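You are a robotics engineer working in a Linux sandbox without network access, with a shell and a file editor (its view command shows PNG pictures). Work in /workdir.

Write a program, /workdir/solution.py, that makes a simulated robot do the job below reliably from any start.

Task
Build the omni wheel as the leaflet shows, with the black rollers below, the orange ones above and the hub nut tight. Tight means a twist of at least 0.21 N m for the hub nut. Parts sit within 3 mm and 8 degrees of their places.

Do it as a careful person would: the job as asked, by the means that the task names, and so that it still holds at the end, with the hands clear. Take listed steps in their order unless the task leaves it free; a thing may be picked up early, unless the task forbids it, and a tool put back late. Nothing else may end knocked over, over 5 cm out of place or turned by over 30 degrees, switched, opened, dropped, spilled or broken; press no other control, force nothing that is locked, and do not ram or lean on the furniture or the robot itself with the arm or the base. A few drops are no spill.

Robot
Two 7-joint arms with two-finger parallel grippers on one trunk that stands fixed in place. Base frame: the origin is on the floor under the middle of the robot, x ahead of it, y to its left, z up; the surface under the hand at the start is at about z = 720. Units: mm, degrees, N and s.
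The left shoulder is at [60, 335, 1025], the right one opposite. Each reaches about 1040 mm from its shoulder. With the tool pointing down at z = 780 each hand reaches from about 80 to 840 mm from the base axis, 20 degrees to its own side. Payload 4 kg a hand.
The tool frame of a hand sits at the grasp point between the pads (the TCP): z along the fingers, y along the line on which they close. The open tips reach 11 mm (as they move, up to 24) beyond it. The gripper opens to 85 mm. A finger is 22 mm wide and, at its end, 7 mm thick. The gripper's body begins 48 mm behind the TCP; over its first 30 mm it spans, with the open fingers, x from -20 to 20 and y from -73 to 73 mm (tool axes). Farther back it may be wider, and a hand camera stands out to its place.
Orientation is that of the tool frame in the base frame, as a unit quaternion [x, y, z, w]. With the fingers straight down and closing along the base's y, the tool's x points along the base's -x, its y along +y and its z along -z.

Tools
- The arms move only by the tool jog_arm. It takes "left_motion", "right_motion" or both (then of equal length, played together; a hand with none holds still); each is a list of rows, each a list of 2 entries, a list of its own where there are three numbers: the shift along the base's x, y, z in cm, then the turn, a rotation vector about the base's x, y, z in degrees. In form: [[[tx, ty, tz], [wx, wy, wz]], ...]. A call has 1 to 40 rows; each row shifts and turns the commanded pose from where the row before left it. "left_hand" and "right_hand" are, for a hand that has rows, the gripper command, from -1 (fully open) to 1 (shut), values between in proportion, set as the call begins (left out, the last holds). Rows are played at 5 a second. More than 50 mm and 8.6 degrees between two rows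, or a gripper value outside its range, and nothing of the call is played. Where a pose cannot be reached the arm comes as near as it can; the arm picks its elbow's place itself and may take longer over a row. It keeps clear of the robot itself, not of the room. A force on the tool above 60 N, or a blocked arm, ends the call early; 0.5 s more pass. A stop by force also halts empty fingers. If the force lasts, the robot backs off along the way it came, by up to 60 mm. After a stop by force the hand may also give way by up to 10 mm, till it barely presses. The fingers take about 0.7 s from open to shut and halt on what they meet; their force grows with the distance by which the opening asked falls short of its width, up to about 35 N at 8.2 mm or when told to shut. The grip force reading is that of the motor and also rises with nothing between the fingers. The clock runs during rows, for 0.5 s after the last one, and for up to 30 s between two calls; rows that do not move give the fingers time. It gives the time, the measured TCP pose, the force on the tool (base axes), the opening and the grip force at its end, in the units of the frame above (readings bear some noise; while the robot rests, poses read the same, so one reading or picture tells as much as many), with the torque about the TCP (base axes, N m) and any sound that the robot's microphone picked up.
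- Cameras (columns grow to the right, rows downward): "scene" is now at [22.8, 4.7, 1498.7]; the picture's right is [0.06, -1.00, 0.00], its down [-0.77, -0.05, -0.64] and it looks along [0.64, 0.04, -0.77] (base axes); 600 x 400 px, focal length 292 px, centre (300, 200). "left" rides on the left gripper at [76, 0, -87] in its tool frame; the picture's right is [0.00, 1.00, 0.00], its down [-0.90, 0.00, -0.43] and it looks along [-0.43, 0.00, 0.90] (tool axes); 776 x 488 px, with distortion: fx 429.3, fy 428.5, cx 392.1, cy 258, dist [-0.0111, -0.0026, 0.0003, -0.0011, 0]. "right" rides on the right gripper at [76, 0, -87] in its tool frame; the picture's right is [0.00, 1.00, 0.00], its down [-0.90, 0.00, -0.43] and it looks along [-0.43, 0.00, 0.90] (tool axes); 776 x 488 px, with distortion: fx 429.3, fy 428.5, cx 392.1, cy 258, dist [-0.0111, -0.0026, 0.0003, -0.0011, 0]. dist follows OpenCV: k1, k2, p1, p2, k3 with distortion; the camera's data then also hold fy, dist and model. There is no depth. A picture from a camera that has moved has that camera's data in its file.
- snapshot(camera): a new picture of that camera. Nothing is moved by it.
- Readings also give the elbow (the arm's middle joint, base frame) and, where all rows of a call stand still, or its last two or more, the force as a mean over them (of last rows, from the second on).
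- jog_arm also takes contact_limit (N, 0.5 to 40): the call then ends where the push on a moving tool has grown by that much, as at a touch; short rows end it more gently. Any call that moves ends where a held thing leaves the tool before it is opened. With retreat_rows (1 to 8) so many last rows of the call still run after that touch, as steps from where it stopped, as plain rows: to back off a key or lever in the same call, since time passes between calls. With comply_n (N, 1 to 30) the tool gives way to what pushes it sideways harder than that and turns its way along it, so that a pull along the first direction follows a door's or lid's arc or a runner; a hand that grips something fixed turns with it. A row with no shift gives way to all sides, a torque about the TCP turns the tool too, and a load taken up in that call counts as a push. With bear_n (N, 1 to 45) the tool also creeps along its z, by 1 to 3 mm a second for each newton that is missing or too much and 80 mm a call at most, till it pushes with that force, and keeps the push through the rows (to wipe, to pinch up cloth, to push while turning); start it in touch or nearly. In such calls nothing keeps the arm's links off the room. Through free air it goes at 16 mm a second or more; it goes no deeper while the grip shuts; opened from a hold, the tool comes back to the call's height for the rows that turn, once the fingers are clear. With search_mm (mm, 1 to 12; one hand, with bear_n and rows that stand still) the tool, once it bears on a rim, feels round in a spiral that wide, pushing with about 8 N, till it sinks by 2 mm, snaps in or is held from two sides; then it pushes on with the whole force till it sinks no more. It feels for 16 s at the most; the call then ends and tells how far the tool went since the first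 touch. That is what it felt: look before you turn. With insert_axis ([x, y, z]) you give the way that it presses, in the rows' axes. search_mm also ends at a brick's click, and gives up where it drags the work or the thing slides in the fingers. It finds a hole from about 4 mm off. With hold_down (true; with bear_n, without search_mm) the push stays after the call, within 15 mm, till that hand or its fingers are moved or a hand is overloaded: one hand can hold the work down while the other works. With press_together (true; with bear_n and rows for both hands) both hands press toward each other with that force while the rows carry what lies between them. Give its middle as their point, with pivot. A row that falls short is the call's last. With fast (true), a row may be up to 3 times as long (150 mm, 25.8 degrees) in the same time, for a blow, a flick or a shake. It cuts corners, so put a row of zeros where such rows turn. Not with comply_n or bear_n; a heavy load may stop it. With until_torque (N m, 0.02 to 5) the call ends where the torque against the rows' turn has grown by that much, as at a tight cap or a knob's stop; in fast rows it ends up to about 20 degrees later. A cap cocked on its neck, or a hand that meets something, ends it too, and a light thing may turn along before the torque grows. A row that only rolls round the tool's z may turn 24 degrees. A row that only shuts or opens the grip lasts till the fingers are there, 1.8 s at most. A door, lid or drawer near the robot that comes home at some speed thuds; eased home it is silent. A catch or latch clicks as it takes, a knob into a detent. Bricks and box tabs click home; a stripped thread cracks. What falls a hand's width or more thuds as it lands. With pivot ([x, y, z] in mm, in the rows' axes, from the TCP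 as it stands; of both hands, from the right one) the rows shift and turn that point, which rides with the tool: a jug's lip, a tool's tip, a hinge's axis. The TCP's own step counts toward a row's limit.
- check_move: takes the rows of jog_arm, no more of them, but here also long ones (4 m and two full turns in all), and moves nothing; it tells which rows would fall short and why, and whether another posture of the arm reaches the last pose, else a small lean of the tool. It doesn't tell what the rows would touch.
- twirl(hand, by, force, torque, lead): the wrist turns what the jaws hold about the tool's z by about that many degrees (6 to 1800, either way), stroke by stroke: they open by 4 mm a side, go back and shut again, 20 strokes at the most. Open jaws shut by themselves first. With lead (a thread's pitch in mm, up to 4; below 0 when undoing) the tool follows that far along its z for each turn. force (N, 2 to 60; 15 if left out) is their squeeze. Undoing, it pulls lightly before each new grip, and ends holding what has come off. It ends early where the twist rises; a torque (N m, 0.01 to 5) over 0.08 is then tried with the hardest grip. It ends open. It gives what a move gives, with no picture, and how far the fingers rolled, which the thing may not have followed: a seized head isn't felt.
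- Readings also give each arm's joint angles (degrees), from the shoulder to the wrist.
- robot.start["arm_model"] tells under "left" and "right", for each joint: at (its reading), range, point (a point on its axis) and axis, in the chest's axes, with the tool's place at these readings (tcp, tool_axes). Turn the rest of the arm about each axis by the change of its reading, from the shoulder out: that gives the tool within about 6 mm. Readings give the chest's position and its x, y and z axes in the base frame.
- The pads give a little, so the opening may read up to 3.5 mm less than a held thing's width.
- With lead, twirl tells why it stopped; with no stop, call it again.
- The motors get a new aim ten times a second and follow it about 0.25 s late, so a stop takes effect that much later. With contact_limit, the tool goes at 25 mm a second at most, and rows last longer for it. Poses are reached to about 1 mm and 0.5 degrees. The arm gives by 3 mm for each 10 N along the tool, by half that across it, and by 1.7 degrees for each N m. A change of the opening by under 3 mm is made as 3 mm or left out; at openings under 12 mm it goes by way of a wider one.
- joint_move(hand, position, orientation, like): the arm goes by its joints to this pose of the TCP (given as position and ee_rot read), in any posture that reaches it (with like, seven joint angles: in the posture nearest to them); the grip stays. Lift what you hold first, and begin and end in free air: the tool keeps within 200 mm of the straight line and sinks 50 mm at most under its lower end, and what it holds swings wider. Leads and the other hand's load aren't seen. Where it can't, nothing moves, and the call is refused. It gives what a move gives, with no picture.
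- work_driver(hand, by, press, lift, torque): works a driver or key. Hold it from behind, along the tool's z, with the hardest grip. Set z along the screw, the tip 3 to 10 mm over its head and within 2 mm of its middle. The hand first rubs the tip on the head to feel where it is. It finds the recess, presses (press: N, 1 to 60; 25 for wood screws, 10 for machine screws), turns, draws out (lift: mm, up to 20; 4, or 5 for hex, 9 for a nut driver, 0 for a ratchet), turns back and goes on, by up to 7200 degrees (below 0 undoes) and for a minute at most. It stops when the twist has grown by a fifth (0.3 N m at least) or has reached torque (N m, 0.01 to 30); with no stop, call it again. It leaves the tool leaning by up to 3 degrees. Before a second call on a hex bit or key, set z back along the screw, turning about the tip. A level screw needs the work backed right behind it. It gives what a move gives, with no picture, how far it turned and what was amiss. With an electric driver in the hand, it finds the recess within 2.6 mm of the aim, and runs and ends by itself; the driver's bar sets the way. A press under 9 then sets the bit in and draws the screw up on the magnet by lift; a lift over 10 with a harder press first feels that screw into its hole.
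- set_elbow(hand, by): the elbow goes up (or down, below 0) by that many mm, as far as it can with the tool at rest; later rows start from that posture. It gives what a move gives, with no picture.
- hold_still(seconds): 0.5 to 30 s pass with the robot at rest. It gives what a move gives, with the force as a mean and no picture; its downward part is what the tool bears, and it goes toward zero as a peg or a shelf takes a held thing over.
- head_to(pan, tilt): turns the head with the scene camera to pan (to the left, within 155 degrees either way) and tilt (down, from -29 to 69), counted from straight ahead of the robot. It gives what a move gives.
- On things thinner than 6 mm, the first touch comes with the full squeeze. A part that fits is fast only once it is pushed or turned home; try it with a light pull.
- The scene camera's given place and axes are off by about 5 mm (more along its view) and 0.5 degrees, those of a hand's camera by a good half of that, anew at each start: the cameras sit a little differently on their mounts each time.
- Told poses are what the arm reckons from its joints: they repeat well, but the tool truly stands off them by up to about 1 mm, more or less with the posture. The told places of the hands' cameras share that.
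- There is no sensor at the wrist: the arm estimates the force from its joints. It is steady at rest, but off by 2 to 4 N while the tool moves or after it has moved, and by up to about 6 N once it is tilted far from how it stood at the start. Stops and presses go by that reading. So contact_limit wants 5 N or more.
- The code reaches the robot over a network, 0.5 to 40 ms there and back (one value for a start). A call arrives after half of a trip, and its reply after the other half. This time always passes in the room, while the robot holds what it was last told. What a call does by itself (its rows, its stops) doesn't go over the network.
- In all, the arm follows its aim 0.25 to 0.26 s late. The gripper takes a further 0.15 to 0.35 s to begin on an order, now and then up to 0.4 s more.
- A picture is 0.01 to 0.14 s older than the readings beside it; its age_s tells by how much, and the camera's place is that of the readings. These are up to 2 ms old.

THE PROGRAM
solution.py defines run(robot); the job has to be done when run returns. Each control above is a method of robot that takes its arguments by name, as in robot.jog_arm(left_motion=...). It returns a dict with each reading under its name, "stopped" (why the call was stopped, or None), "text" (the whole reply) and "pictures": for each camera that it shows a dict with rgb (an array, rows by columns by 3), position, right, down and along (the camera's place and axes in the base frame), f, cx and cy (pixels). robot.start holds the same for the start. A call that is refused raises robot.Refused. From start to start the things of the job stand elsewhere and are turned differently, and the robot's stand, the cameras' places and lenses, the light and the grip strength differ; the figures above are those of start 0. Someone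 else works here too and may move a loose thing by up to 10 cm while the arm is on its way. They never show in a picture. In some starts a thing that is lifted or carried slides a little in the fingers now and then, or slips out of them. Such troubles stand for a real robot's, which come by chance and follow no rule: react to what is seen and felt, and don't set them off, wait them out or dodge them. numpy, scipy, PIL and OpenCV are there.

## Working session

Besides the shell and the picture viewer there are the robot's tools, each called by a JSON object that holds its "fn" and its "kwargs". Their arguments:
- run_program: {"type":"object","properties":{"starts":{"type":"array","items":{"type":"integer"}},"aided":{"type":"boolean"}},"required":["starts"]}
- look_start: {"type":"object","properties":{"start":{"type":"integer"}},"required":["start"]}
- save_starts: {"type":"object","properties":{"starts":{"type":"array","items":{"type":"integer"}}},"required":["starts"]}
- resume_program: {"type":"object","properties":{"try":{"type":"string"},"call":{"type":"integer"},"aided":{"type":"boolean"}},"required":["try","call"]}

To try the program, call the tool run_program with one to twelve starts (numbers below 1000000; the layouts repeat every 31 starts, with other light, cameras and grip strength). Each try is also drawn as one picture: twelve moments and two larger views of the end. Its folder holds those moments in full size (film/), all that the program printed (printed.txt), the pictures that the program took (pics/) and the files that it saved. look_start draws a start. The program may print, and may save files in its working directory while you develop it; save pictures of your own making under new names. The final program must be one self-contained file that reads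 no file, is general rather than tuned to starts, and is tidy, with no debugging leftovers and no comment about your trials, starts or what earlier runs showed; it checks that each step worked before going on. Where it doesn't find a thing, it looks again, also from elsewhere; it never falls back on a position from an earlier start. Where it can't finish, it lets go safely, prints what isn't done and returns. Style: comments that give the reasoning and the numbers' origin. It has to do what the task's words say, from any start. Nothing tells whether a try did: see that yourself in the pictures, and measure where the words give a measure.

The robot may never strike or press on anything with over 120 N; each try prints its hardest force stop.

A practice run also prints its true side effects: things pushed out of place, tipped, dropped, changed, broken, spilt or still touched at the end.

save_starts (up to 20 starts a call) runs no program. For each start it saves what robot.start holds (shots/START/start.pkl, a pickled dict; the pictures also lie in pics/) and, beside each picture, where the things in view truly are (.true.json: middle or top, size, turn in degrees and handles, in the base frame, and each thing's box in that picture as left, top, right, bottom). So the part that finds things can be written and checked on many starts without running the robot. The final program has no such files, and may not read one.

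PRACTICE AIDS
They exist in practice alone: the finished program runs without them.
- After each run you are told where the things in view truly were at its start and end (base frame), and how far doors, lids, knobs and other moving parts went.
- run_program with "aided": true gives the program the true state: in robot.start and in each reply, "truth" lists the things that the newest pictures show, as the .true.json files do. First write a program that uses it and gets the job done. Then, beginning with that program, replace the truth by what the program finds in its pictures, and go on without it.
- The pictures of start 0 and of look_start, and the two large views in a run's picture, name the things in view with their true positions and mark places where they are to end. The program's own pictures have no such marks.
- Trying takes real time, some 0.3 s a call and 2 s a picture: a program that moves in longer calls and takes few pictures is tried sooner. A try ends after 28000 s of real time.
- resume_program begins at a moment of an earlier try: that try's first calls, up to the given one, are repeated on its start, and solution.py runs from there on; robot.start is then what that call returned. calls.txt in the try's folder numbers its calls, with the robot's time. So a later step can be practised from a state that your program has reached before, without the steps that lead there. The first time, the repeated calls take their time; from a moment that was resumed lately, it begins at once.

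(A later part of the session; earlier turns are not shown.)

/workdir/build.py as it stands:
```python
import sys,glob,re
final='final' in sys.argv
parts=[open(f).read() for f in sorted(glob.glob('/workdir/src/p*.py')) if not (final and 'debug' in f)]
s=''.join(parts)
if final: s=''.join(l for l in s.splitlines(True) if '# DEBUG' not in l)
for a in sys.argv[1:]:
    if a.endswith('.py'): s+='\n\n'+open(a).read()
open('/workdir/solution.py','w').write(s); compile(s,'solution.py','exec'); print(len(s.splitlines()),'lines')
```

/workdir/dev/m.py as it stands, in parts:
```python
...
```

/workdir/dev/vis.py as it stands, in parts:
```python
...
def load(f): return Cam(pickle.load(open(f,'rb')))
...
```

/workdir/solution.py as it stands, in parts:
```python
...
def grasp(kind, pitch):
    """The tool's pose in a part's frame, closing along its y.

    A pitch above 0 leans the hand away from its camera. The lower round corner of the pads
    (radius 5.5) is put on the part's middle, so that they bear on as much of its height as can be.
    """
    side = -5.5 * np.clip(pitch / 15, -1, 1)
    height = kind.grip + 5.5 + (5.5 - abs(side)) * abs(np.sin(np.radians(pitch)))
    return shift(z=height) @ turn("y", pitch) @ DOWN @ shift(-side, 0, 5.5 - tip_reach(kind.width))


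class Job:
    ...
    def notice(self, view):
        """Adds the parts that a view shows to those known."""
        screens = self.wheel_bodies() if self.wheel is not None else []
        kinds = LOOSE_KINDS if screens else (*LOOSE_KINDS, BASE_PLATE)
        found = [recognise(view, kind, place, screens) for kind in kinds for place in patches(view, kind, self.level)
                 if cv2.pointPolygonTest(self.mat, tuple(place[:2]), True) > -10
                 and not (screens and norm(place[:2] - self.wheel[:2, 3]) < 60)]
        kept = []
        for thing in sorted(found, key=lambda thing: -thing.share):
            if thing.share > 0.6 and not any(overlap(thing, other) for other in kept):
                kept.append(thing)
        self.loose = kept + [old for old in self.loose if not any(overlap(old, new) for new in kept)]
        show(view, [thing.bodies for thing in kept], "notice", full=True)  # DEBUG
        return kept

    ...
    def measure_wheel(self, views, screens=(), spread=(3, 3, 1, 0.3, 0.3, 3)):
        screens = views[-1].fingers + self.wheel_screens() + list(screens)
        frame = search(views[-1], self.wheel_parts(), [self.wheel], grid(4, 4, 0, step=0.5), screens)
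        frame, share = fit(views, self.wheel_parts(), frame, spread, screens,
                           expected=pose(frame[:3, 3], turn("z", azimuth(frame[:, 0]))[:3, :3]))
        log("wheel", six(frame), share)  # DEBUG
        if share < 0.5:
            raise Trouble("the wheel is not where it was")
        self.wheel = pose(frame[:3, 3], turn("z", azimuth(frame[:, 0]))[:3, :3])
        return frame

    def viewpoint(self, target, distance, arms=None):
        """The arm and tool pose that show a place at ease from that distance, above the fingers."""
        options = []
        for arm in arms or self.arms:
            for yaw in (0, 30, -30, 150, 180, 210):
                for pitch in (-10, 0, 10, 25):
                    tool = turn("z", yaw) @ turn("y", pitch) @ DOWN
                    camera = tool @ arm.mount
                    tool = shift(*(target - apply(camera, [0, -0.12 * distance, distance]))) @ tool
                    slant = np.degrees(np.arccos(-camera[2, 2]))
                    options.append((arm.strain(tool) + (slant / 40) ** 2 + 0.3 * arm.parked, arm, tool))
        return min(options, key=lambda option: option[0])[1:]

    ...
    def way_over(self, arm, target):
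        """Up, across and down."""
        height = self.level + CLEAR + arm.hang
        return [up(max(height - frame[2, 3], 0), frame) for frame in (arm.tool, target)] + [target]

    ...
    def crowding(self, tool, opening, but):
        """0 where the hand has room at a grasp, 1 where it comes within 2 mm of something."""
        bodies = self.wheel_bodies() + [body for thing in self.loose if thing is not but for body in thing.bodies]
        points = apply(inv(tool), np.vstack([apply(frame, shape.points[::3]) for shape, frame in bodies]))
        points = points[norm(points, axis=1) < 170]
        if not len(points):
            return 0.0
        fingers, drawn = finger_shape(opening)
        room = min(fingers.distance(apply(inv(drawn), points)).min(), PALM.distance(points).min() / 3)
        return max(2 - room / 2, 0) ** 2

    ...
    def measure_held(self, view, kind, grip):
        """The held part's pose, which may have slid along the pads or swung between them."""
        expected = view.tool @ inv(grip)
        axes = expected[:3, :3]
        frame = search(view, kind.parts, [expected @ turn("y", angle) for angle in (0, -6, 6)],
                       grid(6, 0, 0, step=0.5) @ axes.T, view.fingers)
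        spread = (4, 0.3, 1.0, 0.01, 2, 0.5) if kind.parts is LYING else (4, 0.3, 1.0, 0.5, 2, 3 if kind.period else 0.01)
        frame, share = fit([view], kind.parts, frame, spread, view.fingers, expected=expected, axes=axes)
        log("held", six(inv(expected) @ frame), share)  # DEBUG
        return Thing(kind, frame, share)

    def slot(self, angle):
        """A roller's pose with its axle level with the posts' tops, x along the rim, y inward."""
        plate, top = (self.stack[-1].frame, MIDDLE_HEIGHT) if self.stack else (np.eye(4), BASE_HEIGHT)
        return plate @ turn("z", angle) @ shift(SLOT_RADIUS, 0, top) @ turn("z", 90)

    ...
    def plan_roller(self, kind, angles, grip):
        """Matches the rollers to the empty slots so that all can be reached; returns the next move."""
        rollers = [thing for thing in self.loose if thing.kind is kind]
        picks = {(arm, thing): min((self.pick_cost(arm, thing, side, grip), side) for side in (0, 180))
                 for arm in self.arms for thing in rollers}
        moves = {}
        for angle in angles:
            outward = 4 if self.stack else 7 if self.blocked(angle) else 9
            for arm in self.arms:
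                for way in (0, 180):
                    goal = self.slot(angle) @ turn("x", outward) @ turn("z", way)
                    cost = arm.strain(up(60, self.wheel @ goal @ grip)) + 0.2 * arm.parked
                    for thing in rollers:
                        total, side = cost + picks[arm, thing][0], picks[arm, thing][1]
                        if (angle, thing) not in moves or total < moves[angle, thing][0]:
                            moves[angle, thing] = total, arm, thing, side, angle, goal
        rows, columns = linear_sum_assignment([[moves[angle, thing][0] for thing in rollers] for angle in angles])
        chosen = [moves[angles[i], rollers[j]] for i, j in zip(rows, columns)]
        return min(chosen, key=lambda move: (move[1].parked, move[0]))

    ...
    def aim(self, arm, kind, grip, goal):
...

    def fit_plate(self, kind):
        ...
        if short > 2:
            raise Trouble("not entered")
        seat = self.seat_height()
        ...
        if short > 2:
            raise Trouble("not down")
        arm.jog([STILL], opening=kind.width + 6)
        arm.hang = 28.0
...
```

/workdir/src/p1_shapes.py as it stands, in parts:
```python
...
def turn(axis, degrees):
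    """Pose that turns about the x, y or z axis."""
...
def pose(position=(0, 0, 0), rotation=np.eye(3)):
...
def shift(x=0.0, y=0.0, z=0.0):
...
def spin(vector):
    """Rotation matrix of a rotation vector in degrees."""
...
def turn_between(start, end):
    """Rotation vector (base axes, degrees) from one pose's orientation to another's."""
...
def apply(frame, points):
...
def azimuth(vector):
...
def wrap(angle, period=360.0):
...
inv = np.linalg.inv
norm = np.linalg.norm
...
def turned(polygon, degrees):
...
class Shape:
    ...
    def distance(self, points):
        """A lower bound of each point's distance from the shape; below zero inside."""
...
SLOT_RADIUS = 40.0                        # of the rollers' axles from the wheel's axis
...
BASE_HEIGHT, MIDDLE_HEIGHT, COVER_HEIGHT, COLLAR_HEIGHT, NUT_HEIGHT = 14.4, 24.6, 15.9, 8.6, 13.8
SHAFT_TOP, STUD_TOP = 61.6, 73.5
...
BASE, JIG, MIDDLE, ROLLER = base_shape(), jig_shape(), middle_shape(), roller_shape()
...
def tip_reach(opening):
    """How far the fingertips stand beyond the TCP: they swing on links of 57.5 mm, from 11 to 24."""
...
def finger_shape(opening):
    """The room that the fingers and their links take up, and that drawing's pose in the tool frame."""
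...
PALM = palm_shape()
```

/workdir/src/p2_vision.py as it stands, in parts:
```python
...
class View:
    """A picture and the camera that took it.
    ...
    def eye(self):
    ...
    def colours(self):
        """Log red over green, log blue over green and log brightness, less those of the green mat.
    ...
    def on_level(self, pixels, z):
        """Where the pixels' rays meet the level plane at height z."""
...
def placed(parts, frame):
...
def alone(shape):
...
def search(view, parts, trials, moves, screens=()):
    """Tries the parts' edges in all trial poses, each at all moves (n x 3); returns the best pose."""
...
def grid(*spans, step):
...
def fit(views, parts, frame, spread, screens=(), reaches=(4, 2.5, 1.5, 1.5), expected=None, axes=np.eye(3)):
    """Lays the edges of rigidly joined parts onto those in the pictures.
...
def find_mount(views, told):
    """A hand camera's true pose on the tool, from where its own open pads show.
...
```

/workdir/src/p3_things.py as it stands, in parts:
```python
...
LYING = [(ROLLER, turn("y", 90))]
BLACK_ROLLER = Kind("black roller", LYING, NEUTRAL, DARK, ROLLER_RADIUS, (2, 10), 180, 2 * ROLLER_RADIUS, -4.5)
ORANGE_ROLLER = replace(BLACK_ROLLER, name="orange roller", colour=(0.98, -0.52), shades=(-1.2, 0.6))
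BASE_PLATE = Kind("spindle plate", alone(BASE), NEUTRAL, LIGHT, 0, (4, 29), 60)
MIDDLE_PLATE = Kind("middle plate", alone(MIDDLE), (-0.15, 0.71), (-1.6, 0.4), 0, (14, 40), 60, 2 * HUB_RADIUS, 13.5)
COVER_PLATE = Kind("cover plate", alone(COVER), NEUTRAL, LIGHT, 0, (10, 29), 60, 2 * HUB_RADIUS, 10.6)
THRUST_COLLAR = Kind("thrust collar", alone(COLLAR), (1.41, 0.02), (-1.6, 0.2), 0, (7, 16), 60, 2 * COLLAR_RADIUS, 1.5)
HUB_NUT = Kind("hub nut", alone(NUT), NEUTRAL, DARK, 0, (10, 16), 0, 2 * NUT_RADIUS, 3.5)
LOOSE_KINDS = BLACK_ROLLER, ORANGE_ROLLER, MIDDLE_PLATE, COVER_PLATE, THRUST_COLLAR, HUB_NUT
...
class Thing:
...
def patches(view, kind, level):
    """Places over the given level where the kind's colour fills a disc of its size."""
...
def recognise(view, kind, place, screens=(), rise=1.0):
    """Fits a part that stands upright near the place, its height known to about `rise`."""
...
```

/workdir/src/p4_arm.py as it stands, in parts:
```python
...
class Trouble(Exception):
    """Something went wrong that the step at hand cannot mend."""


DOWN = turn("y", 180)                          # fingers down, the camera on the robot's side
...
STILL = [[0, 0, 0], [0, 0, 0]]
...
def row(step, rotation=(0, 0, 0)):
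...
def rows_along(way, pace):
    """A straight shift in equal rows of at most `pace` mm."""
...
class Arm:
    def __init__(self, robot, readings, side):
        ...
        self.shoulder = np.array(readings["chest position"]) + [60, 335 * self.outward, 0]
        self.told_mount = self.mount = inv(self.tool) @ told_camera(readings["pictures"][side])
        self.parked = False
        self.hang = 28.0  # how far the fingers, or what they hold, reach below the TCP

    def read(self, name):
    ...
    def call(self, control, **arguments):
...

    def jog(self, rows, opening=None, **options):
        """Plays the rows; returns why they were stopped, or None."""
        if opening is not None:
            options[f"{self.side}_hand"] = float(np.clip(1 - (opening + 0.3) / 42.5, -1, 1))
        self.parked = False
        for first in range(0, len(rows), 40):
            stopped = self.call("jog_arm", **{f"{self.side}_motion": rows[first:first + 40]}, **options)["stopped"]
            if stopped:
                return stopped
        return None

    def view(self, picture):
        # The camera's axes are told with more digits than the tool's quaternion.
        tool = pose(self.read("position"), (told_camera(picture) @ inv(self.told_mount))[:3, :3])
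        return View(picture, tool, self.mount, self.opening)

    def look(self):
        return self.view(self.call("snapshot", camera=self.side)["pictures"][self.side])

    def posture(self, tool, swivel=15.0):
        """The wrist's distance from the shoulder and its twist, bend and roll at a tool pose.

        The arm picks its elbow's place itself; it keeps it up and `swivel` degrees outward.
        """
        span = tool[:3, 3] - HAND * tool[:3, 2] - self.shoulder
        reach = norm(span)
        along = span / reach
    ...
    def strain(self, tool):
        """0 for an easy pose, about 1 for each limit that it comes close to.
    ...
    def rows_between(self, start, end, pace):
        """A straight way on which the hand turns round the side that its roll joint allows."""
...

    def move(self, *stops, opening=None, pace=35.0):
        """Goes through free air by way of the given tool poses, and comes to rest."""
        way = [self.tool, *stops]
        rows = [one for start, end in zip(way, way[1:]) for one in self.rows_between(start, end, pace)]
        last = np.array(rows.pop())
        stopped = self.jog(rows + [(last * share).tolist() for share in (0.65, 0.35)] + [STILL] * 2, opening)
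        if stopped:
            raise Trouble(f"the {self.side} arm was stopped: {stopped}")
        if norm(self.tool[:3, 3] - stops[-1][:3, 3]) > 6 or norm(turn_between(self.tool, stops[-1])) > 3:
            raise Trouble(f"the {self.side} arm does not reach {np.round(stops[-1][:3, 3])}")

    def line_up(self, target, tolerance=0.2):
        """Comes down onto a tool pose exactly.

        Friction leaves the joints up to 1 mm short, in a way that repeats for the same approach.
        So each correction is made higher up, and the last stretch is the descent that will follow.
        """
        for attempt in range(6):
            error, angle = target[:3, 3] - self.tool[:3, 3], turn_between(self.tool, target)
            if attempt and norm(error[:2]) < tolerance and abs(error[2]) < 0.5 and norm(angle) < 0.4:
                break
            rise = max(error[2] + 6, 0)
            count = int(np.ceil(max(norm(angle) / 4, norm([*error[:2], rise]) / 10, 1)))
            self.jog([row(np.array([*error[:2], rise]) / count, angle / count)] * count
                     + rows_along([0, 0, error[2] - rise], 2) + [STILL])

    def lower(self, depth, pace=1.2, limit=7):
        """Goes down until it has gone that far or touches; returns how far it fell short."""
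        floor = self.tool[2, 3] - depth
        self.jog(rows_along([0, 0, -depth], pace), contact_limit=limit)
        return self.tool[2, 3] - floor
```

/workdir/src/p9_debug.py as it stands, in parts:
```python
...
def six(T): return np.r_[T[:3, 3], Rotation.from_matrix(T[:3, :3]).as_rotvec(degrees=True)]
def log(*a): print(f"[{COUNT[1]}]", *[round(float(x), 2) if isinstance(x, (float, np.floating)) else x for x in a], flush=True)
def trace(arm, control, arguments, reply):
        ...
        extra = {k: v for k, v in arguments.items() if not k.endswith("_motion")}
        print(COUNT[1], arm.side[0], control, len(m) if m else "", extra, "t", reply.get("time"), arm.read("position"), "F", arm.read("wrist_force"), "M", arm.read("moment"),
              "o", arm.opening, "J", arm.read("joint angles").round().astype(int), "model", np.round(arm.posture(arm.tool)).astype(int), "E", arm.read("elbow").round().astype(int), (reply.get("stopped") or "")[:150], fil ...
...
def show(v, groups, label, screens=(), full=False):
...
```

```bash
cd /workdir && python3 - <<'E'
s=open('src/p4_arm.py').read()
s=s.replace('''    """Something went wrong that the step at hand cannot mend."""
''','''    """A step did not work out as it should."""
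''')
s=s.replace('''        self.parked = False
        self.hang = 28.0  # how far the fingers, or what they hold, reach below the TCP
''','''        self.aim = self.tool  # the commanded pose, which rows start from; it is not told, so it is tracked
        self.parked = False
        self.load = None      # the held part, with its frame relative to the tool
''')
old=s[s.index('    def jog('):s.index('    def view(')]
s=s.replace(old,'''    def jog(self, rows, opening=None, **options):
        """Plays the rows; returns why they were stopped, or None."""
        if opening is not None:
            options[f"{self.side}_hand"] = float(np.clip(1 - (opening + 0.3) / 42.5, -1, 1))
        self.parked = False
        stopped = None
        while rows and not stopped:
            some, rows = rows[:40], rows[40:]
            stopped = self.call("jog_arm", **{f"{self.side}_motion": some}, **options)["stopped"]
            for step, rotation in some:
                self.aim = pose(self.aim[:3, 3] + 10 * np.array(step), spin(rotation) @ self.aim[:3, :3])
        if stopped and "row's line" in stopped and not np.any([step[:2] for step, _ in some]):
            self.aim[2, 3] = self.tool[2, 3]
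        elif stopped:
            self.aim = self.tool
        if self.load and self.opening < self.load.kind.width - 6:
            raise Trouble(f"the {self.load.kind.name} slipped out of the fingers")
        return stopped

    def heed_reading(self):
        """In free air the readings scatter round the commanded pose, so they keep its track true."""
        error, angle = self.tool[:3, 3] - self.aim[:3, 3], turn_between(self.aim, self.tool)
        gain = 0.25 if norm(error) < 2 else 1
        self.aim = pose(self.aim[:3, 3] + gain * error, spin(gain * angle) @ self.aim[:3, :3])

''')
old=s[s.index('    def move('):]
s=s.replace(old,'''    def move(self, *stops, opening=None, pace=35.0):
        """Goes through free air by way of the given tool poses, and comes to rest."""
        way = [self.aim, *stops]
        rows = [one for start, end in zip(way, way[1:]) for one in self.rows_between(start, end, pace)]
        last = np.array(rows.pop())
        stopped = self.jog(rows + [(last * share).tolist() for share in (0.65, 0.35)] + [STILL] * 2, opening)
        self.heed_reading()
        if stopped:
            raise Trouble(f"the {self.side} arm was {stopped}")
        if norm(self.tool[:3, 3] - stops[-1][:3, 3]) > 6 or norm(turn_between(self.tool, stops[-1])) > 3:
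            raise Trouble(f"the {self.side} arm does not reach {np.round(stops[-1][:3, 3])}")

    def line_up(self, target, tolerance):
        """Brings the TCP within the tolerance of the vertical through the target.

        The joints go in steps of about 0.1 degrees, which leaves the TCP up to 0.7 mm off, and
        small shifts do not help. A slight rocking of the hand makes the steps fall differently.
        """
        self.move(target, pace=6)
        for attempt in range(16):
            if norm(self.tool[:2, 3] - target[:2, 3]) < tolerance * (1 + attempt / 12):
                break
            rocked = pose(target[:3, 3], spin([*turned((0.15, 0), 137.5 * attempt), 0]) @ target[:3, :3])
            self.jog([row(rocked[:3, 3] - self.aim[:3, 3], turn_between(self.aim, rocked)), STILL])
            self.heed_reading()

    def lower(self, floor, pace=1.2, limit=7):
        """Goes straight down until the TCP is at that height or touches; returns how far it fell short."""
        self.jog(rows_along([0, 0, floor - self.aim[2, 3]], pace), contact_limit=limit)
        return self.tool[2, 3] - floor

    def release(self, spare):
        width, self.load = self.load.kind.width, None
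        self.jog([STILL], opening=width + spare)
''')
open('src/p4_arm.py','w').write(s)
E
cat > src/p5_job.py <<'E'


# ---------------------------------------------------------------- the job

TABLE = 720.0    # as the task gives it
BOARD = 20.0     # the board under the mat, as a first guess of the mat's height
SPARE = 9.0      # the fingers come down this much wider than a part
CLEAR = 88.0     # fingertips or a held part this far over the mat pass the stud
SEATED = 4.0     # a seated roller's axle lies this far below the posts' tops
HEIGHTS = {MIDDLE_PLATE: MIDDLE_HEIGHT, COVER_PLATE: COVER_HEIGHT, THRUST_COLLAR: COLLAR_HEIGHT, HUB_NUT: NUT_HEIGHT}


def up(by, frame):
    return shift(z=by) @ frame


def upright(frame):
    return shift(*frame[:3, 3]) @ turn("z", azimuth(frame[:, 0]))


def overlap(one, other):
    return norm(one.place[:2] - other.place[:2]) < 0.8 * (one.kind.patch[1] + other.kind.patch[1])


def grasp(kind, pitch):
    """The tool's pose in a part's frame, closing along its y.

    A pitch above 0 leans the hand away from its camera. The lower round corner of the pads
    (radius 5.5) is put on the part's middle, so that they bear on as much of its height as can be.
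    """
    side = -5.5 * np.clip(pitch / 15, -1, 1)
    height = kind.grip + 5.5 + (5.5 - abs(side)) * abs(np.sin(np.radians(pitch)))
    return shift(z=height) @ turn("y", pitch) @ DOWN @ shift(-side, 0, 5.5 - tip_reach(kind.width))


class Job:
    def __init__(self, robot):
        readings = dict(robot.start)
        self.robot = robot
        self.arms = [Arm(robot, readings, side) for side in ("left", "right")]
        self.level = TABLE + BOARD
        self.loose = []      # things seen lying about
        self.wheel = None    # the spindle plate's pose
        self.stack = []      # plates on the shaft, with frames relative to the spindle plate
        self.seated = []     # rollers in their slots, likewise

    # ------------------------------------------------------------ looking

    def find_mat(self, picture):
        view = View(picture)
        green = (norm(view.colours[..., :2], axis=2) < 0.15).astype(np.uint8)
        outlines = cv2.findContours(cv2.morphologyEx(green, cv2.MORPH_OPEN, np.ones((3, 3))),
                                    cv2.RETR_EXTERNAL, cv2.CHAIN_APPROX_SIMPLE)[0]
        points = view.on_level(max(outlines, key=cv2.contourArea), self.level)[:, :2].astype(np.float32)
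        self.mat = cv2.boxPoints(cv2.minAreaRect(points))

    def notice(self, view):
        """Adds the parts that a view shows to those known."""
        screens = self.wheel_bodies() if self.wheel is not None else []
        kinds = LOOSE_KINDS if screens else (*LOOSE_KINDS, BASE_PLATE)
        found = [recognise(view, kind, place, screens) for kind in kinds for place in patches(view, kind, self.level)
                 if cv2.pointPolygonTest(self.mat, tuple(place[:2]), True) > -10
                 and not (screens and norm(place[:2] - self.wheel[:2, 3]) < 60)]
        kept = []
        for thing in sorted(found, key=lambda thing: -thing.share):
            if thing.share > 0.6 and not any(overlap(thing, other) for other in kept):
                kept.append(thing)
        self.loose = kept + [old for old in self.loose if not any(overlap(old, new) for new in kept)]
        show(view, [thing.bodies for thing in kept], "notice", full=True)  # DEBUG
        return kept

    def find(self, kind):
        """The known loose parts of a kind; looks for them if there is none."""
        middle = np.array([*self.mat.mean(0), self.level])
        for offset in (130, -130, None):
            things = [thing for thing in self.loose if thing.kind is kind]
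            if things:
                return things
            if offset:
                self.notice(self.look_at(middle + [0, offset, 0], 360)[1])
        raise Trouble(f"no {kind.name} is to be seen")

    def wheel_parts(self):
        return alone(BASE) + [body for plate in self.stack for body in plate.bodies]

    def wheel_screens(self):
        return [(JIG, self.wheel)] + placed([body for roller in self.seated for body in roller.bodies], self.wheel)

    def wheel_bodies(self):
        return placed(self.wheel_parts(), self.wheel) + self.wheel_screens()

    def measure_wheel(self, view, screens=(), spread=(3, 3, 1, 0.3, 0.3, 3)):
        screens = view.fingers + self.wheel_screens() + list(screens)
        frame = search(view, self.wheel_parts(), [self.wheel], grid(4, 4, 0, step=0.5), screens)
        frame, share = fit([view], self.wheel_parts(), frame, spread, screens)
        log("wheel", six(frame), share)  # DEBUG
        if share < 0.5:
            raise Trouble("the wheel is not where it was")
        self.wheel = upright(frame)
        return frame

    def measure_held(self, arm, view):
        """The held part's pose, which may have slid along the pads or swung between them."""
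        kind, expected = arm.load.kind, view.tool @ arm.load.frame
        axes = expected[:3, :3]
        frame = search(view, kind.parts, [expected @ turn("y", angle) for angle in (0, -6, 6)],
                       grid(6, 0, 0, step=0.5) @ axes.T, view.fingers)
        spread = (4, 0.3, 1.0, 0.01, 2, 0.5) if kind.parts is LYING else (4, 0.3, 1.0, 0.5, 2, 3 if kind.period else 0.01)
        frame, share = fit([view], kind.parts, frame, spread, view.fingers, expected=expected, axes=axes)
        log("held", six(inv(expected) @ frame), share)  # DEBUG
        return Thing(kind, frame, share)

    def viewpoint(self, target, distance, arms=None, slant=0):
        """The arm and tool pose that show a place at ease from that distance, above the fingers."""
        options = []
        for arm in arms or self.arms:
            for yaw in range(0, 360, 30):
                for pitch in (-15, -5, 10, 25):
                    tool = turn("z", yaw) @ turn("y", pitch) @ DOWN
                    camera = tool @ arm.mount
                    tool = shift(*(target - apply(camera, [0, -0.12 * distance, distance]))) @ tool
                    off = np.degrees(np.arccos(-camera[2, 2])) - slant
                    cost = (off / 20) ** 2 + 0.3 * arm.parked + norm(turn_between(arm.tool, tool)) / 300
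                    options.append((arm.strain(tool) + cost, arm, tool))
        return min(options, key=lambda option: option[0])[1:]

    def look_at(self, target, distance, arms=None, slant=0):
        arm, tool = self.viewpoint(np.array(target, float), distance, arms, slant)
        self.travel(arm, tool, opening=85)
        return arm, arm.look()

    # ------------------------------------------------------------ moving

    def park(self, arm):
        if not arm.parked:
            spot = shift(330, 500 * arm.outward, self.level + 200) @ turn("z", 90 * arm.outward) @ DOWN
            arm.move(*self.way_over(arm, spot))
            arm.parked = True

    def way_over(self, arm, target):
        """Up, across and down."""
        hang = max(28, inv(arm.load.frame)[2, 3] + arm.load.kind.rest if arm.load else 0)
        return [up(max(self.level + CLEAR + hang - frame[2, 3], 0), frame) for frame in (arm.aim, target)] + [target]

    def travel(self, arm, target, opening=None):
        for other in self.arms:
            if other is not arm:
                self.park(other)
        arm.move(*self.way_over(arm, target), opening=opening)

    def crowding(self, tool, opening, but):
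        """0 where the hand has room at a grasp, 1 where it comes within 2 mm of something."""
        bodies = self.wheel_bodies() + [body for thing in self.loose if thing is not but for body in thing.bodies]
        points = apply(inv(tool), np.vstack([apply(frame, shape.points[::3]) for shape, frame in bodies]))
        points = points[norm(points, axis=1) < 170]
        if not len(points):
            return 0.0
        fingers, drawn = finger_shape(opening)
        room = min(fingers.distance(apply(inv(drawn), points)).min(), PALM.distance(points).min() / 3)
        return max(2 - room / 2, 0) ** 2

    def pick_cost(self, arm, thing, side, grip):
        tool = thing.frame @ turn("z", side) @ grip
        return arm.strain(up(60, tool)) + self.crowding(tool, thing.kind.width + SPARE, thing)

    def pick(self, arm, thing, side, grip):
        """Takes a thing, with the grasp turned by `side` about its vertical."""
        kind = thing.kind
        self.travel(arm, up(30, thing.frame @ turn("z", side) @ grip), opening=kind.width + SPARE)
        view = arm.look()
        seen = recognise(view, kind, thing.place, self.wheel_bodies())
        log("seen", kind.name, six(seen.frame), seen.share)  # DEBUG
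        show(view, [seen.bodies], "pick")  # DEBUG
        self.loose.remove(thing)
        if seen.share < 0.55:
            raise Trouble(f"the {kind.name} is no longer where it was")
        wanted = azimuth(thing.frame[:, 0]) + side
        yaw = wanted + (wrap(azimuth(seen.frame[:, 0]) - wanted, kind.period) if kind.period else 0)
        frame = shift(*seen.place) @ turn("z", yaw)
        target = frame @ grip
        arm.move(up(20, target))
        short = arm.lower(target[2, 3], pace=2.5)
        arm.jog([STILL], opening=0)
        log("gripped", short, arm.opening, six(inv(target) @ arm.tool))  # DEBUG
        if abs(arm.opening - kind.width) > 4:
            raise Trouble(f"the fingers missed the {kind.name}")
        held = inv(arm.tool) @ frame
        held[1, 3] = 0  # the pads centre it
        arm.load = Thing(kind, held)

    def aim_at(self, arm, goal, feature):
        """The tool pose that brings the held part to a pose on the wheel, from one picture of both.

        Errors of the camera's place then cancel. `feature` is the point of the wheel that counts.
        """
        view = arm.look()
        held = self.measure_held(arm, view)
        wheel = self.measure_wheel(view, held.bodies)
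        show(view, [held.bodies, placed(self.wheel_parts(), wheel)], "hover", screens=held.bodies + self.wheel_screens())  # DEBUG
        return shift(*(apply(wheel, feature) - apply(self.wheel, feature))) @ self.wheel @ goal @ inv(held.frame) @ view.tool

    # ------------------------------------------------------------ steps

    def prepare(self):
        start = self.robot.start["pictures"]
        first_views = [arm.view(start[arm.side]) for arm in self.arms]
        self.find_mat(start["scene"])
        middle = np.array([*self.mat.mean(0), self.level])
        for arm, first in zip(self.arms, first_views):
            picture = self.look_at(middle + [0, 130 * arm.outward, 0], 380, [arm])[1]
            arm.mount, share = find_mount([first, picture], arm.told_mount)
            log("mount", (arm.mount - arm.told_mount)[:3, 3], share)  # DEBUG
            picture.frame = picture.tool @ arm.mount
            self.notice(picture)
        self.wheel = max((thing for thing in self.loose if thing.kind is BASE_PLATE), key=lambda thing: thing.share).frame
        self.loose = [thing for thing in self.loose if thing.kind is not BASE_PLATE]
        view = self.look_at(self.wheel[:3, 3] + [0, 0, 10], 230)[1]
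        self.measure_wheel(view, spread=(5, 5, 5, 0.3, 0.3, 5))
        self.level = self.wheel[2, 3]
        log("loose", [thing.kind.name[:3] for thing in self.loose])  # DEBUG

    def slot(self, angle):
        """A roller's pose with its axle level with the posts' tops, x along the rim, y inward."""
        plate, top = (self.stack[-1].frame, MIDDLE_HEIGHT) if self.stack else (np.eye(4), BASE_HEIGHT)
        return plate @ turn("z", angle) @ shift(SLOT_RADIUS, 0, top) @ turn("z", 90)

    def blocked(self, angle):
        return not self.stack and angle % 180 == 90

    def plan_roller(self, kind, angles, grip):
        """Matches the rollers to the empty slots so that all can be reached; returns the next move."""
        rollers = self.find(kind)
        picks = {(arm, thing): min((self.pick_cost(arm, thing, side, grip), side) for side in (0, 180))
                 for arm in self.arms for thing in rollers}
        moves = {}
        for angle in angles:
            outward = 4 if self.stack else 7 if self.blocked(angle) else 9
            for arm in self.arms:
                for way in (0, 180):
                    goal = self.slot(angle) @ turn("x", outward) @ turn("z", way)
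                    cost = arm.strain(up(60, self.wheel @ goal @ grip)) + 0.2 * arm.parked
                    for thing in rollers:
                        total, side = cost + picks[arm, thing][0], picks[arm, thing][1]
                        if (angle, thing) not in moves or total < moves[angle, thing][0]:
                            moves[angle, thing] = total, arm, thing, side, angle, goal
        rows, columns = linear_sum_assignment([[moves[angle, thing][0] for thing in rollers] for angle in angles])
        chosen = [moves[angles[i], rollers[j]] for i, j in zip(rows, columns)]
        return min(chosen, key=lambda move: (move[1].parked, move[0]))

    def fit_roller(self, kind, angles):
        grip = grasp(kind, 33)
        cost, arm, thing, side, angle, goal = self.plan_roller(kind, angles, grip)
        log("plan", angle, arm.side, round(cost, 2), thing.place, side)  # DEBUG
        self.pick(arm, thing, side, grip)
        depth = -0.3 if self.blocked(angle) else 1.0
        for attempt in range(5):
            self.travel(arm, up(16, self.wheel @ goal @ grip)) if not attempt else arm.move(up(16, target))
            target = self.aim_at(arm, goal, goal[:3, 3])
            arm.line_up(up(9.5, target), 0.3)
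            lined = arm.tool[:3, 3] - target[:3, 3]  # DEBUG
            short = arm.lower(target[2, 3] - depth)
            log("lowered", short, lined, arm.tool[:3, 3] - target[:3, 3], arm.read("wrist_force"))  # DEBUG
            if short < 1.7:
                break
        else:
            raise Trouble(f"the {kind.name} does not go into its slot")
        arm.release(4.5)
        arm.move(up(self.level + CLEAR + 24 - arm.aim[2, 3], arm.aim), pace=20)
        view = self.look_at(apply(self.wheel, goal[:3, 3] * [0.3, 0.3, 1]), 215, [arm], slant=33)[1]
        self.seated.append(Thing(kind, up(-SEATED, self.slot(angle))))
        angles.remove(angle)
        wheel = self.measure_wheel(view)
        frames = []  # DEBUG
        for roller in self.seated:
            if roller.kind is kind:
                expected = wheel @ roller.frame
                screens = view.fingers + placed(self.wheel_parts(), wheel)
                frame, share = fit([view], kind.parts, expected, (2, 2, 0.3, 0.01, 2, 3), screens, axes=expected[:3, :3])
                log("   seated", six(inv(expected) @ frame), share)  # DEBUG
                frames.append(placed(kind.parts, frame))  # DEBUG
        show(view, frames, "seated", screens=screens)  # DEBUG

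    def seat_height(self):
        return BASE_HEIGHT + sum(HEIGHTS[plate.kind] for plate in self.stack)

    def plan_plate(self, thing, pitches, sides):
        options = []
        for arm in self.arms:
            for pitch in pitches:
                grip = grasp(thing.kind, pitch)
                for first in sides:
                    turns = range(first, 360, 60)
                    pick, side = min((self.pick_cost(arm, thing, side, grip), side) for side in turns)
                    place, yaw = min((arm.strain(up(80, self.wheel @ turn("z", yaw) @ grip)), yaw) for yaw in turns)
                    options.append((pick + place + 0.1 * pitches.index(pitch), arm, grip, side, yaw, pitch))
        return min(options, key=lambda option: option[0])

    def fit_plate(self, kind):
        thing = self.find(kind)[0]
        pitches = (25, 33, 15) if kind is THRUST_COLLAR else (-8, -14, -20, 0)
        cost, arm, grip, side, yaw, pitch = self.plan_plate(thing, pitches, (30,) if kind is MIDDLE_PLATE else (0, 20, 40))
        log("plan", kind.name, arm.side, round(cost, 2), thing.place, side, yaw, pitch)  # DEBUG
        self.pick(arm, thing, side, grip)
        goal, top = shift(z=SHAFT_TOP) @ turn("z", yaw), [0, 0, SHAFT_TOP]
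        self.travel(arm, up(STUD_TOP - SHAFT_TOP + 8, self.wheel @ goal @ grip))
        target = self.aim_at(arm, goal, top)
        arm.move(up(STUD_TOP - SHAFT_TOP + 4, target))
        for attempt in range(10):
            arm.move(up(2, target), pace=5)
            target = self.aim_at(arm, goal, top)
            arm.line_up(up(1.5, target), 0.15)
            lined = arm.tool[:3, 3] - target[:3, 3]  # DEBUG
            short = arm.lower(target[2, 3] - 5, pace=0.7)
            log("entered", short, lined, arm.tool[:3, 3] - target[:3, 3], arm.read("wrist_force"))  # DEBUG
            if short < 2:
                break
        else:
            raise Trouble("not entered")
        seat = self.seat_height()
        short = arm.lower(target[2, 3] - SHAFT_TOP + seat, pace=2)
        log("lowered", short, arm.tool[:3, 3] - target[:3, 3], arm.read("wrist_force"))  # DEBUG
        if short > 2:
            raise Trouble("not down")
        arm.release(6)
        arm.move(up(self.level + CLEAR + 24 - arm.aim[2, 3], arm.aim), pace=20)
        view = self.look_at(apply(self.wheel, [0, 0, seat]), 215, [arm], slant=40)[1]
        self.measure_wheel(view, placed(kind.parts, self.wheel @ shift(z=seat)))
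        expected = self.wheel @ shift(z=seat)
        frame, share = fit([view], kind.parts, expected, (0.3, 0.3, 2, 1, 1, 3), view.fingers + self.wheel_bodies())
        log("seated", six(inv(expected) @ frame), share)  # DEBUG
        show(view, [placed(kind.parts, frame)], "seated")  # DEBUG
        self.stack.append(Thing(kind, shift(z=seat) @ turn("z", azimuth((inv(self.wheel) @ frame)[:, 0]))))

    def persist(self, step, *arguments):
        for attempt in range(4):
            try:
                return step(*arguments)
            except Trouble as trouble:
                print(f"Trying again: {trouble}.")
                for arm in self.arms:
                    if arm.load and arm.opening > 10:
                        raise
                    arm.load = None
                    if not arm.parked:
                        arm.move(up(max(self.level + CLEAR + 24 - arm.aim[2, 3], 0), arm.aim))
                        self.notice(self.look_at([*arm.tool[:2, 3], self.level], 330, [arm])[1])


def run(robot):
    job = Job(robot)
    job.prepare()
    for kind, first, plate in ((BLACK_ROLLER, 30, MIDDLE_PLATE), (ORANGE_ROLLER, 0, COVER_PLATE)):
        angles = list(range(first, 360, 60))
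        for _ in range(6):
            job.persist(job.fit_roller, kind, angles)
        job.persist(job.fit_plate, plate)
    job.persist(job.fit_plate, THRUST_COLLAR)
E
python3 build.py
```

```text
1166 lines
```

{"fn": "run_program", "kwargs": {"starts": [0]}}

```text
start 0: the program crashed; ended at 382 s after 237 calls; force stops 0; side effects: om middle is still touched; picture: runs/011_start0/film.png
truly, at the start (base frame, mm): black roller middle [565.0, 115.0, 750.0], turned -90.0 degrees; black roller middle [565.0, 175.0, 750.0], turned -90.0 degrees; black roller middle [565.0, 235.0, 750.0], turned -90.0 degrees; black roller middle [637.0, 115.0, 750.0], turned -90.0 degrees; black roller middle [637.0, 175.0, 750.0], turned -90.0 degrees; black roller middle [637.0, 235.0, 750.0], turned -90.0 degrees; orange roller middle [565.0, -135.0, 750.0], turned -90.0 degrees; orange roller middle [565.0, -195.0, 750.0], turned -90.0 degrees; orange roller middle [565.0, -255.0, 750.0], turned -90.0 degrees; orange roller middle [637.0, -135.0, 750.0], turned -90.0 degrees; orange roller middle [637.0, -195.0, 750.0], turned -90.0 degrees; orange roller middle [637.0, -255.0, 750.0], turned -90.0 degrees; middle plate middle [747.0, 170.0, 752.0], turned -90.0 degrees; cover plate middle [747.0, -190.0, 748.0], turned -90.0 degrees; thrust collar middle [762.0, 38.0, 744.0], turned -90.0 degrees; hub nut middle [762.0, -58.0, 747.0], turned -90.0 degrees
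truly, at the end (base frame, mm): black roller middle [642.0, -50.0, 751.0], turned -90.0 degrees; black roller middle [642.0, 30.0, 751.0], turned -90.0 degrees; black roller middle [608.0, -30.0, 751.0], turned 30.0 degrees; black roller middle [608.0, 10.0, 751.0], turned 150.0 degrees; orange roller middle [565.0, -135.0, 750.0], turned -90.0 degrees; orange roller middle [565.0, -195.0, 750.0], turned -90.0 degrees; orange roller middle [565.0, -255.0, 750.0], turned -90.0 degrees; orange roller middle [637.0, -135.0, 750.0], turned -90.0 degrees; orange roller middle [637.0, -195.0, 750.0], turned -90.0 degrees; orange roller middle [637.0, -255.0, 750.0], turned -90.0 degrees; middle plate middle [642.0, -10.0, 812.0], turned -120.0 degrees; cover plate middle [747.0, -190.0, 748.0], turned -90.0 degrees; thrust collar middle [762.0, 38.0, 744.0], turned -90.0 degrees; hub nut middle [762.0, -58.0, 747.0], turned -90.0 degrees; spindle plate middle [642.0, -10.0, 777.0], turned -90.0 degrees; green work board middle [677.0, -10.0, 733.0], turned -90.0 degrees
740.81   0.04  -0.14  -0.37] 0.79
[135] held [ 0.29  0.02 -0.   -0.21 -0.03 -0.1 ] 0.75
[135] wheel [642.35 -10.26 740.8    0.08  -0.1   -0.26] 0.78
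[140] entered 2.94 [-0.17 -0.06  1.44] [-0.37 -0.16 -2.06] [-1.3  3.3  3.6]
[142] held [ 0.3   0.02  0.01 -0.23 -0.06 -0.11] 0.75
[142] wheel [642.42 -10.27 740.66   0.09  -0.12  -0.24] 0.79
[160] entered 3.39 [ 0.57 -0.53  1.29] [-0.23  0.47 -1.61] [-1.5  2.1  3.2]
[162] held [ 0.32  0.03 -0.   -0.22 -0.05 -0.1 ] 0.75
[162] wheel [642.47 -10.28 740.83   0.11  -0.03  -0.33] 0.77
[164] entered 3.01 [0.04 0.11 2.01] [-0.16  0.51 -1.99] [ 0.8  2.8 -0.3]
[166] held [ 0.29  0.02  0.01 -0.22 -0.02 -0.1 ] 0.76
[166] wheel [642.34 -10.35 740.89   0.03  -0.09  -0.25] 0.76
[177] entered 2.65 [ 0.14 -0.11  1.95] [ 0.24  0.09 -2.35] [1.2 2.  0.8]
[179] held [ 0.29  0.02 -0.   -0.22 -0.02 -0.1 ] 0.75
[179] wheel [642.47 -10.31 740.65   0.11  -0.05  -0.24] 0.76
[181] entered 3.08 [0.07 0.03 1.28] [-0.23  0.33 -1.92] [0.3 1.5 3.7]
[183] held [ 0.29  0.02  0.01 -0.23 -0.04 -0.1 ] 0.76
[183] wheel [642.7  -10.27 740.81   0.07  -0.11  -0.26] 0.75
[193] entered 3.13 [-0.02  0.05  1.53] [-0.32  0.15 -1.87] [1.7 0.6 1.3]
[195] held [ 0.3   0.03 -0.   -0.21 -0.05 -0.1 ] 0.76
[195] wheel [642.17 -10.15 740.66   0.09  -0.06  -0.3 ] 0.8
[211] entered 2.87 [-0.13  0.25  1.67] [ 0.07 -0.05 -2.13] [-1.6  2.5  5.3]
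[213] held [ 0.3   0.02 -0.01 -0.22 -0.04 -0.09] 0.75
[213] wheel [642.33 -10.45 740.59   0.05  -0.06  -0.21] 0.78
[220] entered 3.23 [ 0.12 -0.08  1.93] [ 0.02  0.32 -1.77] [1.1 2.6 3.4]
[222] held [ 0.31  0.02 -0.   -0.23 -0.04 -0.1 ] 0.75
[222] wheel [642.33 -10.09 740.81   0.14  -0.02  -0.32] 0.74
[229] entered 2.92 [ 0.18 -0.04  1.72] [-0.02  0.06 -2.08] [-0.5  3.3  4. ]
[231] held [ 0.31  0.03 -0.01 -0.22 -0.06 -0.09] 0.74
[231] wheel [642.57 -10.3  740.78   0.04  -0.07  -0.28] 0.73
[237] entered 2.94 [0.18 0.05 1.24] [-0.12  0.15 -2.06] [-0.9  2.4  3. ]
Trying again: not entered.
Traceback (most recent call last):
  File "solution.py", line 1136, in run
    job.persist(job.fit_plate, plate)
    ~~~~~~~~~~~^^^^^^^^^^^^^^^^^^^^^^
  File "solution.py", line 1117, in persist
    return step(*arguments)
  File "solution.py", line 1098, in fit_plate
    raise Trouble("not entered")
<run_path>.Trouble: not entered
```

```bash
cd /workdir/runs/011_start0 && grep -v "^\[[0-9]*\]    seated" printed.txt | sed -n 1,62p | cut -c1-130; grep "    seated" printed.txt | tail -12; cut -c1-300 trace.txt | sed -e 's/M \[[^]]*\]//' | awk '(NR>=132 && NR<=142)'; python3 ../../dev/m.py ../../pics/m.png 2 0.6 $(ls v*seated.jpg | tail -1) $(ls v*pick.jpg | tail -1) $(ls v*hover.jpg | tail -11 | head -2)
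```

```text
[3] mount [-1.76 -1.07  1.98] 0.97
[6] mount [-1.28 -0.89  1.01] 0.99
[8] wheel [641.65  -9.74 739.63  -0.21  -0.06   0.03] 0.85
[8] loose ['ora', 'ora', 'ora', 'ora', 'ora', 'hub', 'ora', 'cov', 'bla', 'thr', 'bla', 'bla', 'bla', 'bla', 'bla', 'mid']
[8] plan 210 right 0.26 [638.03 175.41 749.54] 180
[10] seen black roller [636.37 174.68 749.55   0.    -0.03  -0.08] 0.73
[13] gripped -0.67 18.7 [-0.26 -0.61  0.75 -0.07  0.1  -0.1 ]
[15] held [-0.37  0.25  0.33  0.    1.11 -0.18] 0.72
[15] wheel [641.58  -9.74 739.92  -0.06   0.14   0.08] 0.79
[19] lowered -0.78 [0.22 0.12 9.82] [ 0.22 -0.38 -1.78] [-0.3 -1.   1. ]
[23] wheel [641.91 -10.13 739.69  -0.02  -0.1    0.16] 0.76
[23] plan 330 right 0.03 [637.88 115.34 749.7 ] 180
[25] seen black roller [636.55 115.09 749.45   0.    -0.01  -2.15] 0.67
[28] gripped 0.23 18.7 [ 1.19 -0.14  0.38  0.4  -0.01 -0.  ]
[30] held [ 0.05 -0.23  0.58  0.    0.46 -0.03] 0.73
[30] wheel [641.58  -9.93 739.88  -0.08   0.04   0.06] 0.73
[35] lowered 0.31 [ 0.1  -0.13  9.71] [-0.1   0.37 -0.69] [-2.   0.5  2.5]
[39] wheel [641.9   -9.89 740.04   0.02  -0.03   0.16] 0.77
[39] plan 90 right 0.84 [566.18 235.7  749.59] 180
[41] seen black roller [562.54 231.88 749.54  -0.    -0.     9.19] 0.42
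Trying again: the black roller is no longer where it was.
[44] plan 90 right 0.28 [564.95 174.61 749.28] 180
[46] seen black roller [564.67 174.95 750.07   0.    -0.02   0.4 ] 0.71
[49] gripped 0.41 18.7 [ 0.36 -0.19 -0.38  0.1  -0.12  0.07]
[51] held [ 0.12 -0.02 -0.25 -0.    0.76  0.26] 0.71
[51] wheel [641.4  -10.07 740.     0.04  -0.01   0.04] 0.75
[59] lowered 0.17 [0.2  0.01 9.37] [ 0.3  -0.09  0.47] [-0.5 -0.7  0.5]
[63] wheel [641.81  -9.97 739.9   -0.07   0.05   0.1 ] 0.79
[63] plan 270 right 0.62 [565.06 114.51 749.29] 180
[65] seen black roller [564.33 115.   749.87   0.    -0.01   1.49] 0.7
[68] gripped 0.11 18.7 [ 0.12 -1.55 -0.05 -0.06  0.13 -0.08]
[70] held [-0.77 -0.12  0.03 -0.    0.04 -0.25] 0.63
[70] wheel [641.39  -9.92 739.99  -0.27   0.08   0.08] 0.75
[74] lowered 0.08 [ 0.07 -0.29  9.88] [-0.23 -0.09  0.38] [ 0.4 -0.3  1.3]
[78] wheel [641.4  -10.19 739.99  -0.06   0.07  -0.03] 0.81
[78] plan 30 left 0.71 [592.76 238.35 749.46] 180
[81] seen black roller [592.74 238.28 749.79   0.    -0.03  11.87] 0.81
[84] gripped 0.99 18.5 [ 0.78 -0.34 -0.68  0.13 -0.06 -0.18]
Trying again: the black roller slipped out of the fingers.
[88] plan 30 left 0.87 [640.28  86.65 749.39] 0
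[90] seen black roller [639.86  86.19 750.08  -0.02   0.01 147.56] 0.73
[93] gripped -0.7 18.5 [ 0.3  -0.27 -0.28 -0.31  0.03 -0.05]
[95] held [ 0.32 -0.33 -0.18  0.   -1.69  0.26] 0.7
[95] wheel [642.08 -10.18 740.3    0.08  -0.09  -0.23] 0.77
[98] lowered -0.0 [-0.16  0.18  9.5 ] [-0.06 -0.12 -1.  ] [0.  1.8 0.7]
[102] wheel [642.64 -10.61 740.6   -0.04  -0.25  -0.26] 0.8
[102] plan 150 left 1.08 [637.8  235.58 749.71] 180
[104] seen black roller [636.95 234.22 749.7    0.    -0.02  -0.38] 0.72
[107] gripped -0.92 18.7 [ 0.57  1.45  0.63 -0.11 -0.01 -0.05]
[109] held [-0.03 -0.33  0.36 -0.    0.65  0.33] 0.76
[109] wheel [642.22  -9.98 740.95  -0.    -0.17  -0.04] 0.8
[121] lowered -0.15 [ 0.26 -0.42  9.35] [ 0.16  0.18 -1.15] [-0.3  0.3  0.2]
[125] wheel [642.55 -10.57 740.95  -0.14  -0.3   -0.34] 0.79
[125] plan middle plate left 0.11 [747.82 170.07 740.74] 30 30 -14
[127] seen middle plate [747.6  169.79 740.63  -0.08  -0.18  -0.22] 0.79
[130] gripped -0.21 28.1 [-0.18 -0.26  0.16  0.19  0.07 -0.03]
[132] held [ 0.31  0.02 -0.01 -0.23 -0.04 -0.09] 0.74
[132] wheel [642.3  -10.36 740.81   0.04  -0.14  -0.37] 0.79
[135] held [ 0.29  0.02 -0.   -0.21 -0.03 -0.1 ] 0.75
[135] wheel [642.35 -10.26 740.8    0.08  -0.1   -0.26] 0.78
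[140] entered 2.94 [-0.17 -0.06  1.44] [-0.37 -0.16 -2.06] [-1.3  3.3  3.6]
[142] held [ 0.3   0.02  0.01 -0.23 -0.06 -0.11] 0.75
[78]    seated [-0.27 -0.39  0.09 -0.    0.58  0.22] 0.65
[102]    seated [ 0.26 -0.1   0.02  0.    0.53 -0.23] 0.7
[102]    seated [ 0.41 -0.19  0.07  0.   -0.08  0.6 ] 0.74
[102]    seated [-0.33 -0.09  0.03  0.    0.45 -0.99] 0.66
[102]    seated [ 0.1  -0.5   0.06  0.   -0.84  0.67] 0.74
[102]    seated [-0.09 -0.18  0.07 -0.    0.12  0.35] 0.91
[125]    seated [ 0.33  0.04 -0.01 -0.    0.26  0.09] 0.74
[125]    seated [ 0.44 -0.17  0.02 -0.   -0.1  -0.62] 0.79
[125]    seated [ 0.06 -0.05  0.05  0.01  0.74 -1.3 ] 0.67
[125]    seated [-0.03 -0.22  0.04  0.   -0.42  2.15] 0.67
[125]    seated [ 0.07 -0.46  0.07  0.   -0.93  1.14] 0.96
[125]    seated [-0.32  0.67  0.06 -0.    0.19  0.31] 0.7
132 l snapshot  {'camera': 'left'} t None [643.2 -10.4 861. ] F [ 0.9  2.2 -0.8]  o 28.1 J [ 20  63 -48  53  57  78  91] model [ 659   30   69 -101] E [ 414  213 1220] 
133 l jog_arm 4 {} t 263.9 [642.9 -10.5 856.8] F [-0.1  0.6 -0.3]  o 28.1 J [ 20  63 -48  53  57  78  91] model [ 658   30   69 -101] E [ 414  213 1219] 
134 l jog_arm 6 {} t 265.6 [642.4 -10.3 842.3] F [ 0.3  1.4 -0.4]  o 28.1 J [ 19  64 -49  54  58  77  89] model [ 655   30   67 -100] E [ 419  214 1211] 
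135 l snapshot  {'camera': 'left'} t None [642.4 -10.3 842.3] F [ 0.3  1.4 -0.4]  o 28.1 J [ 19  64 -49  54  58  77  89] model [ 655   30   67 -100] E [ 419  214 1211] 
136 l jog_arm 4 {} t 267.4 [642.5 -10.4 841.9] F [0.3 1.4 0.1]  o 28.1 J [ 19  64 -48  54  58  77  89] model [ 656   30   67 -100] E [ 419  213 1211] 
137 l jog_arm 2 {} t 268.3 [642.5 -10.4 842.1] F [0.2 1.4 0.2]  o 28.1 J [ 19  64 -48  54  58  77  89] model [ 656   30   67 -100] E [ 419  214 1211] 
138 l jog_arm 2 {} t 269.2 [642.5 -10.3 842.1] F [0.2 1.4 0.2]  o 28.1 J [ 19  64 -48  54  58  77  89] model [ 656   30   67 -100] E [ 419  214 1211] 
139 l jog_arm 2 {} t 270.1 [642.5 -10.2 841.9] F [ 0.1  2.5 -0.4]  o 28.1 J [ 19  64 -48  55  59  76  89] model [ 653   31   66 -100] E [ 418  215 1213] 
140 l jog_arm 10 {'contact_limit': 7} t 272.7 [642.3 -10.3 838.4] F [-1.3  3.3  3.6]  o 28.1 J [ 19  64 -48  55  59  76  89] model [ 653   31   66 -100] E [ 419  214 1211] 
141 l jog_arm 5 {} t 274.2 [642.2  -9.9 843.1] F [ 0.5  1.6 -2. ]  o 28.1 J [ 19  64 -48  55  58  76  89] model [ 653   31   66 -100] E [ 418  215 1214] 
142 l snapshot  {'camera': 'left'} t None [642.2  -9.9 843.1] F [ 0.5  1.6 -2. ]  o 28.1 J [ 19  64 -48  55  58  76  89] model [ 653   31   66 -100] E [ 418  215 1214] 
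```

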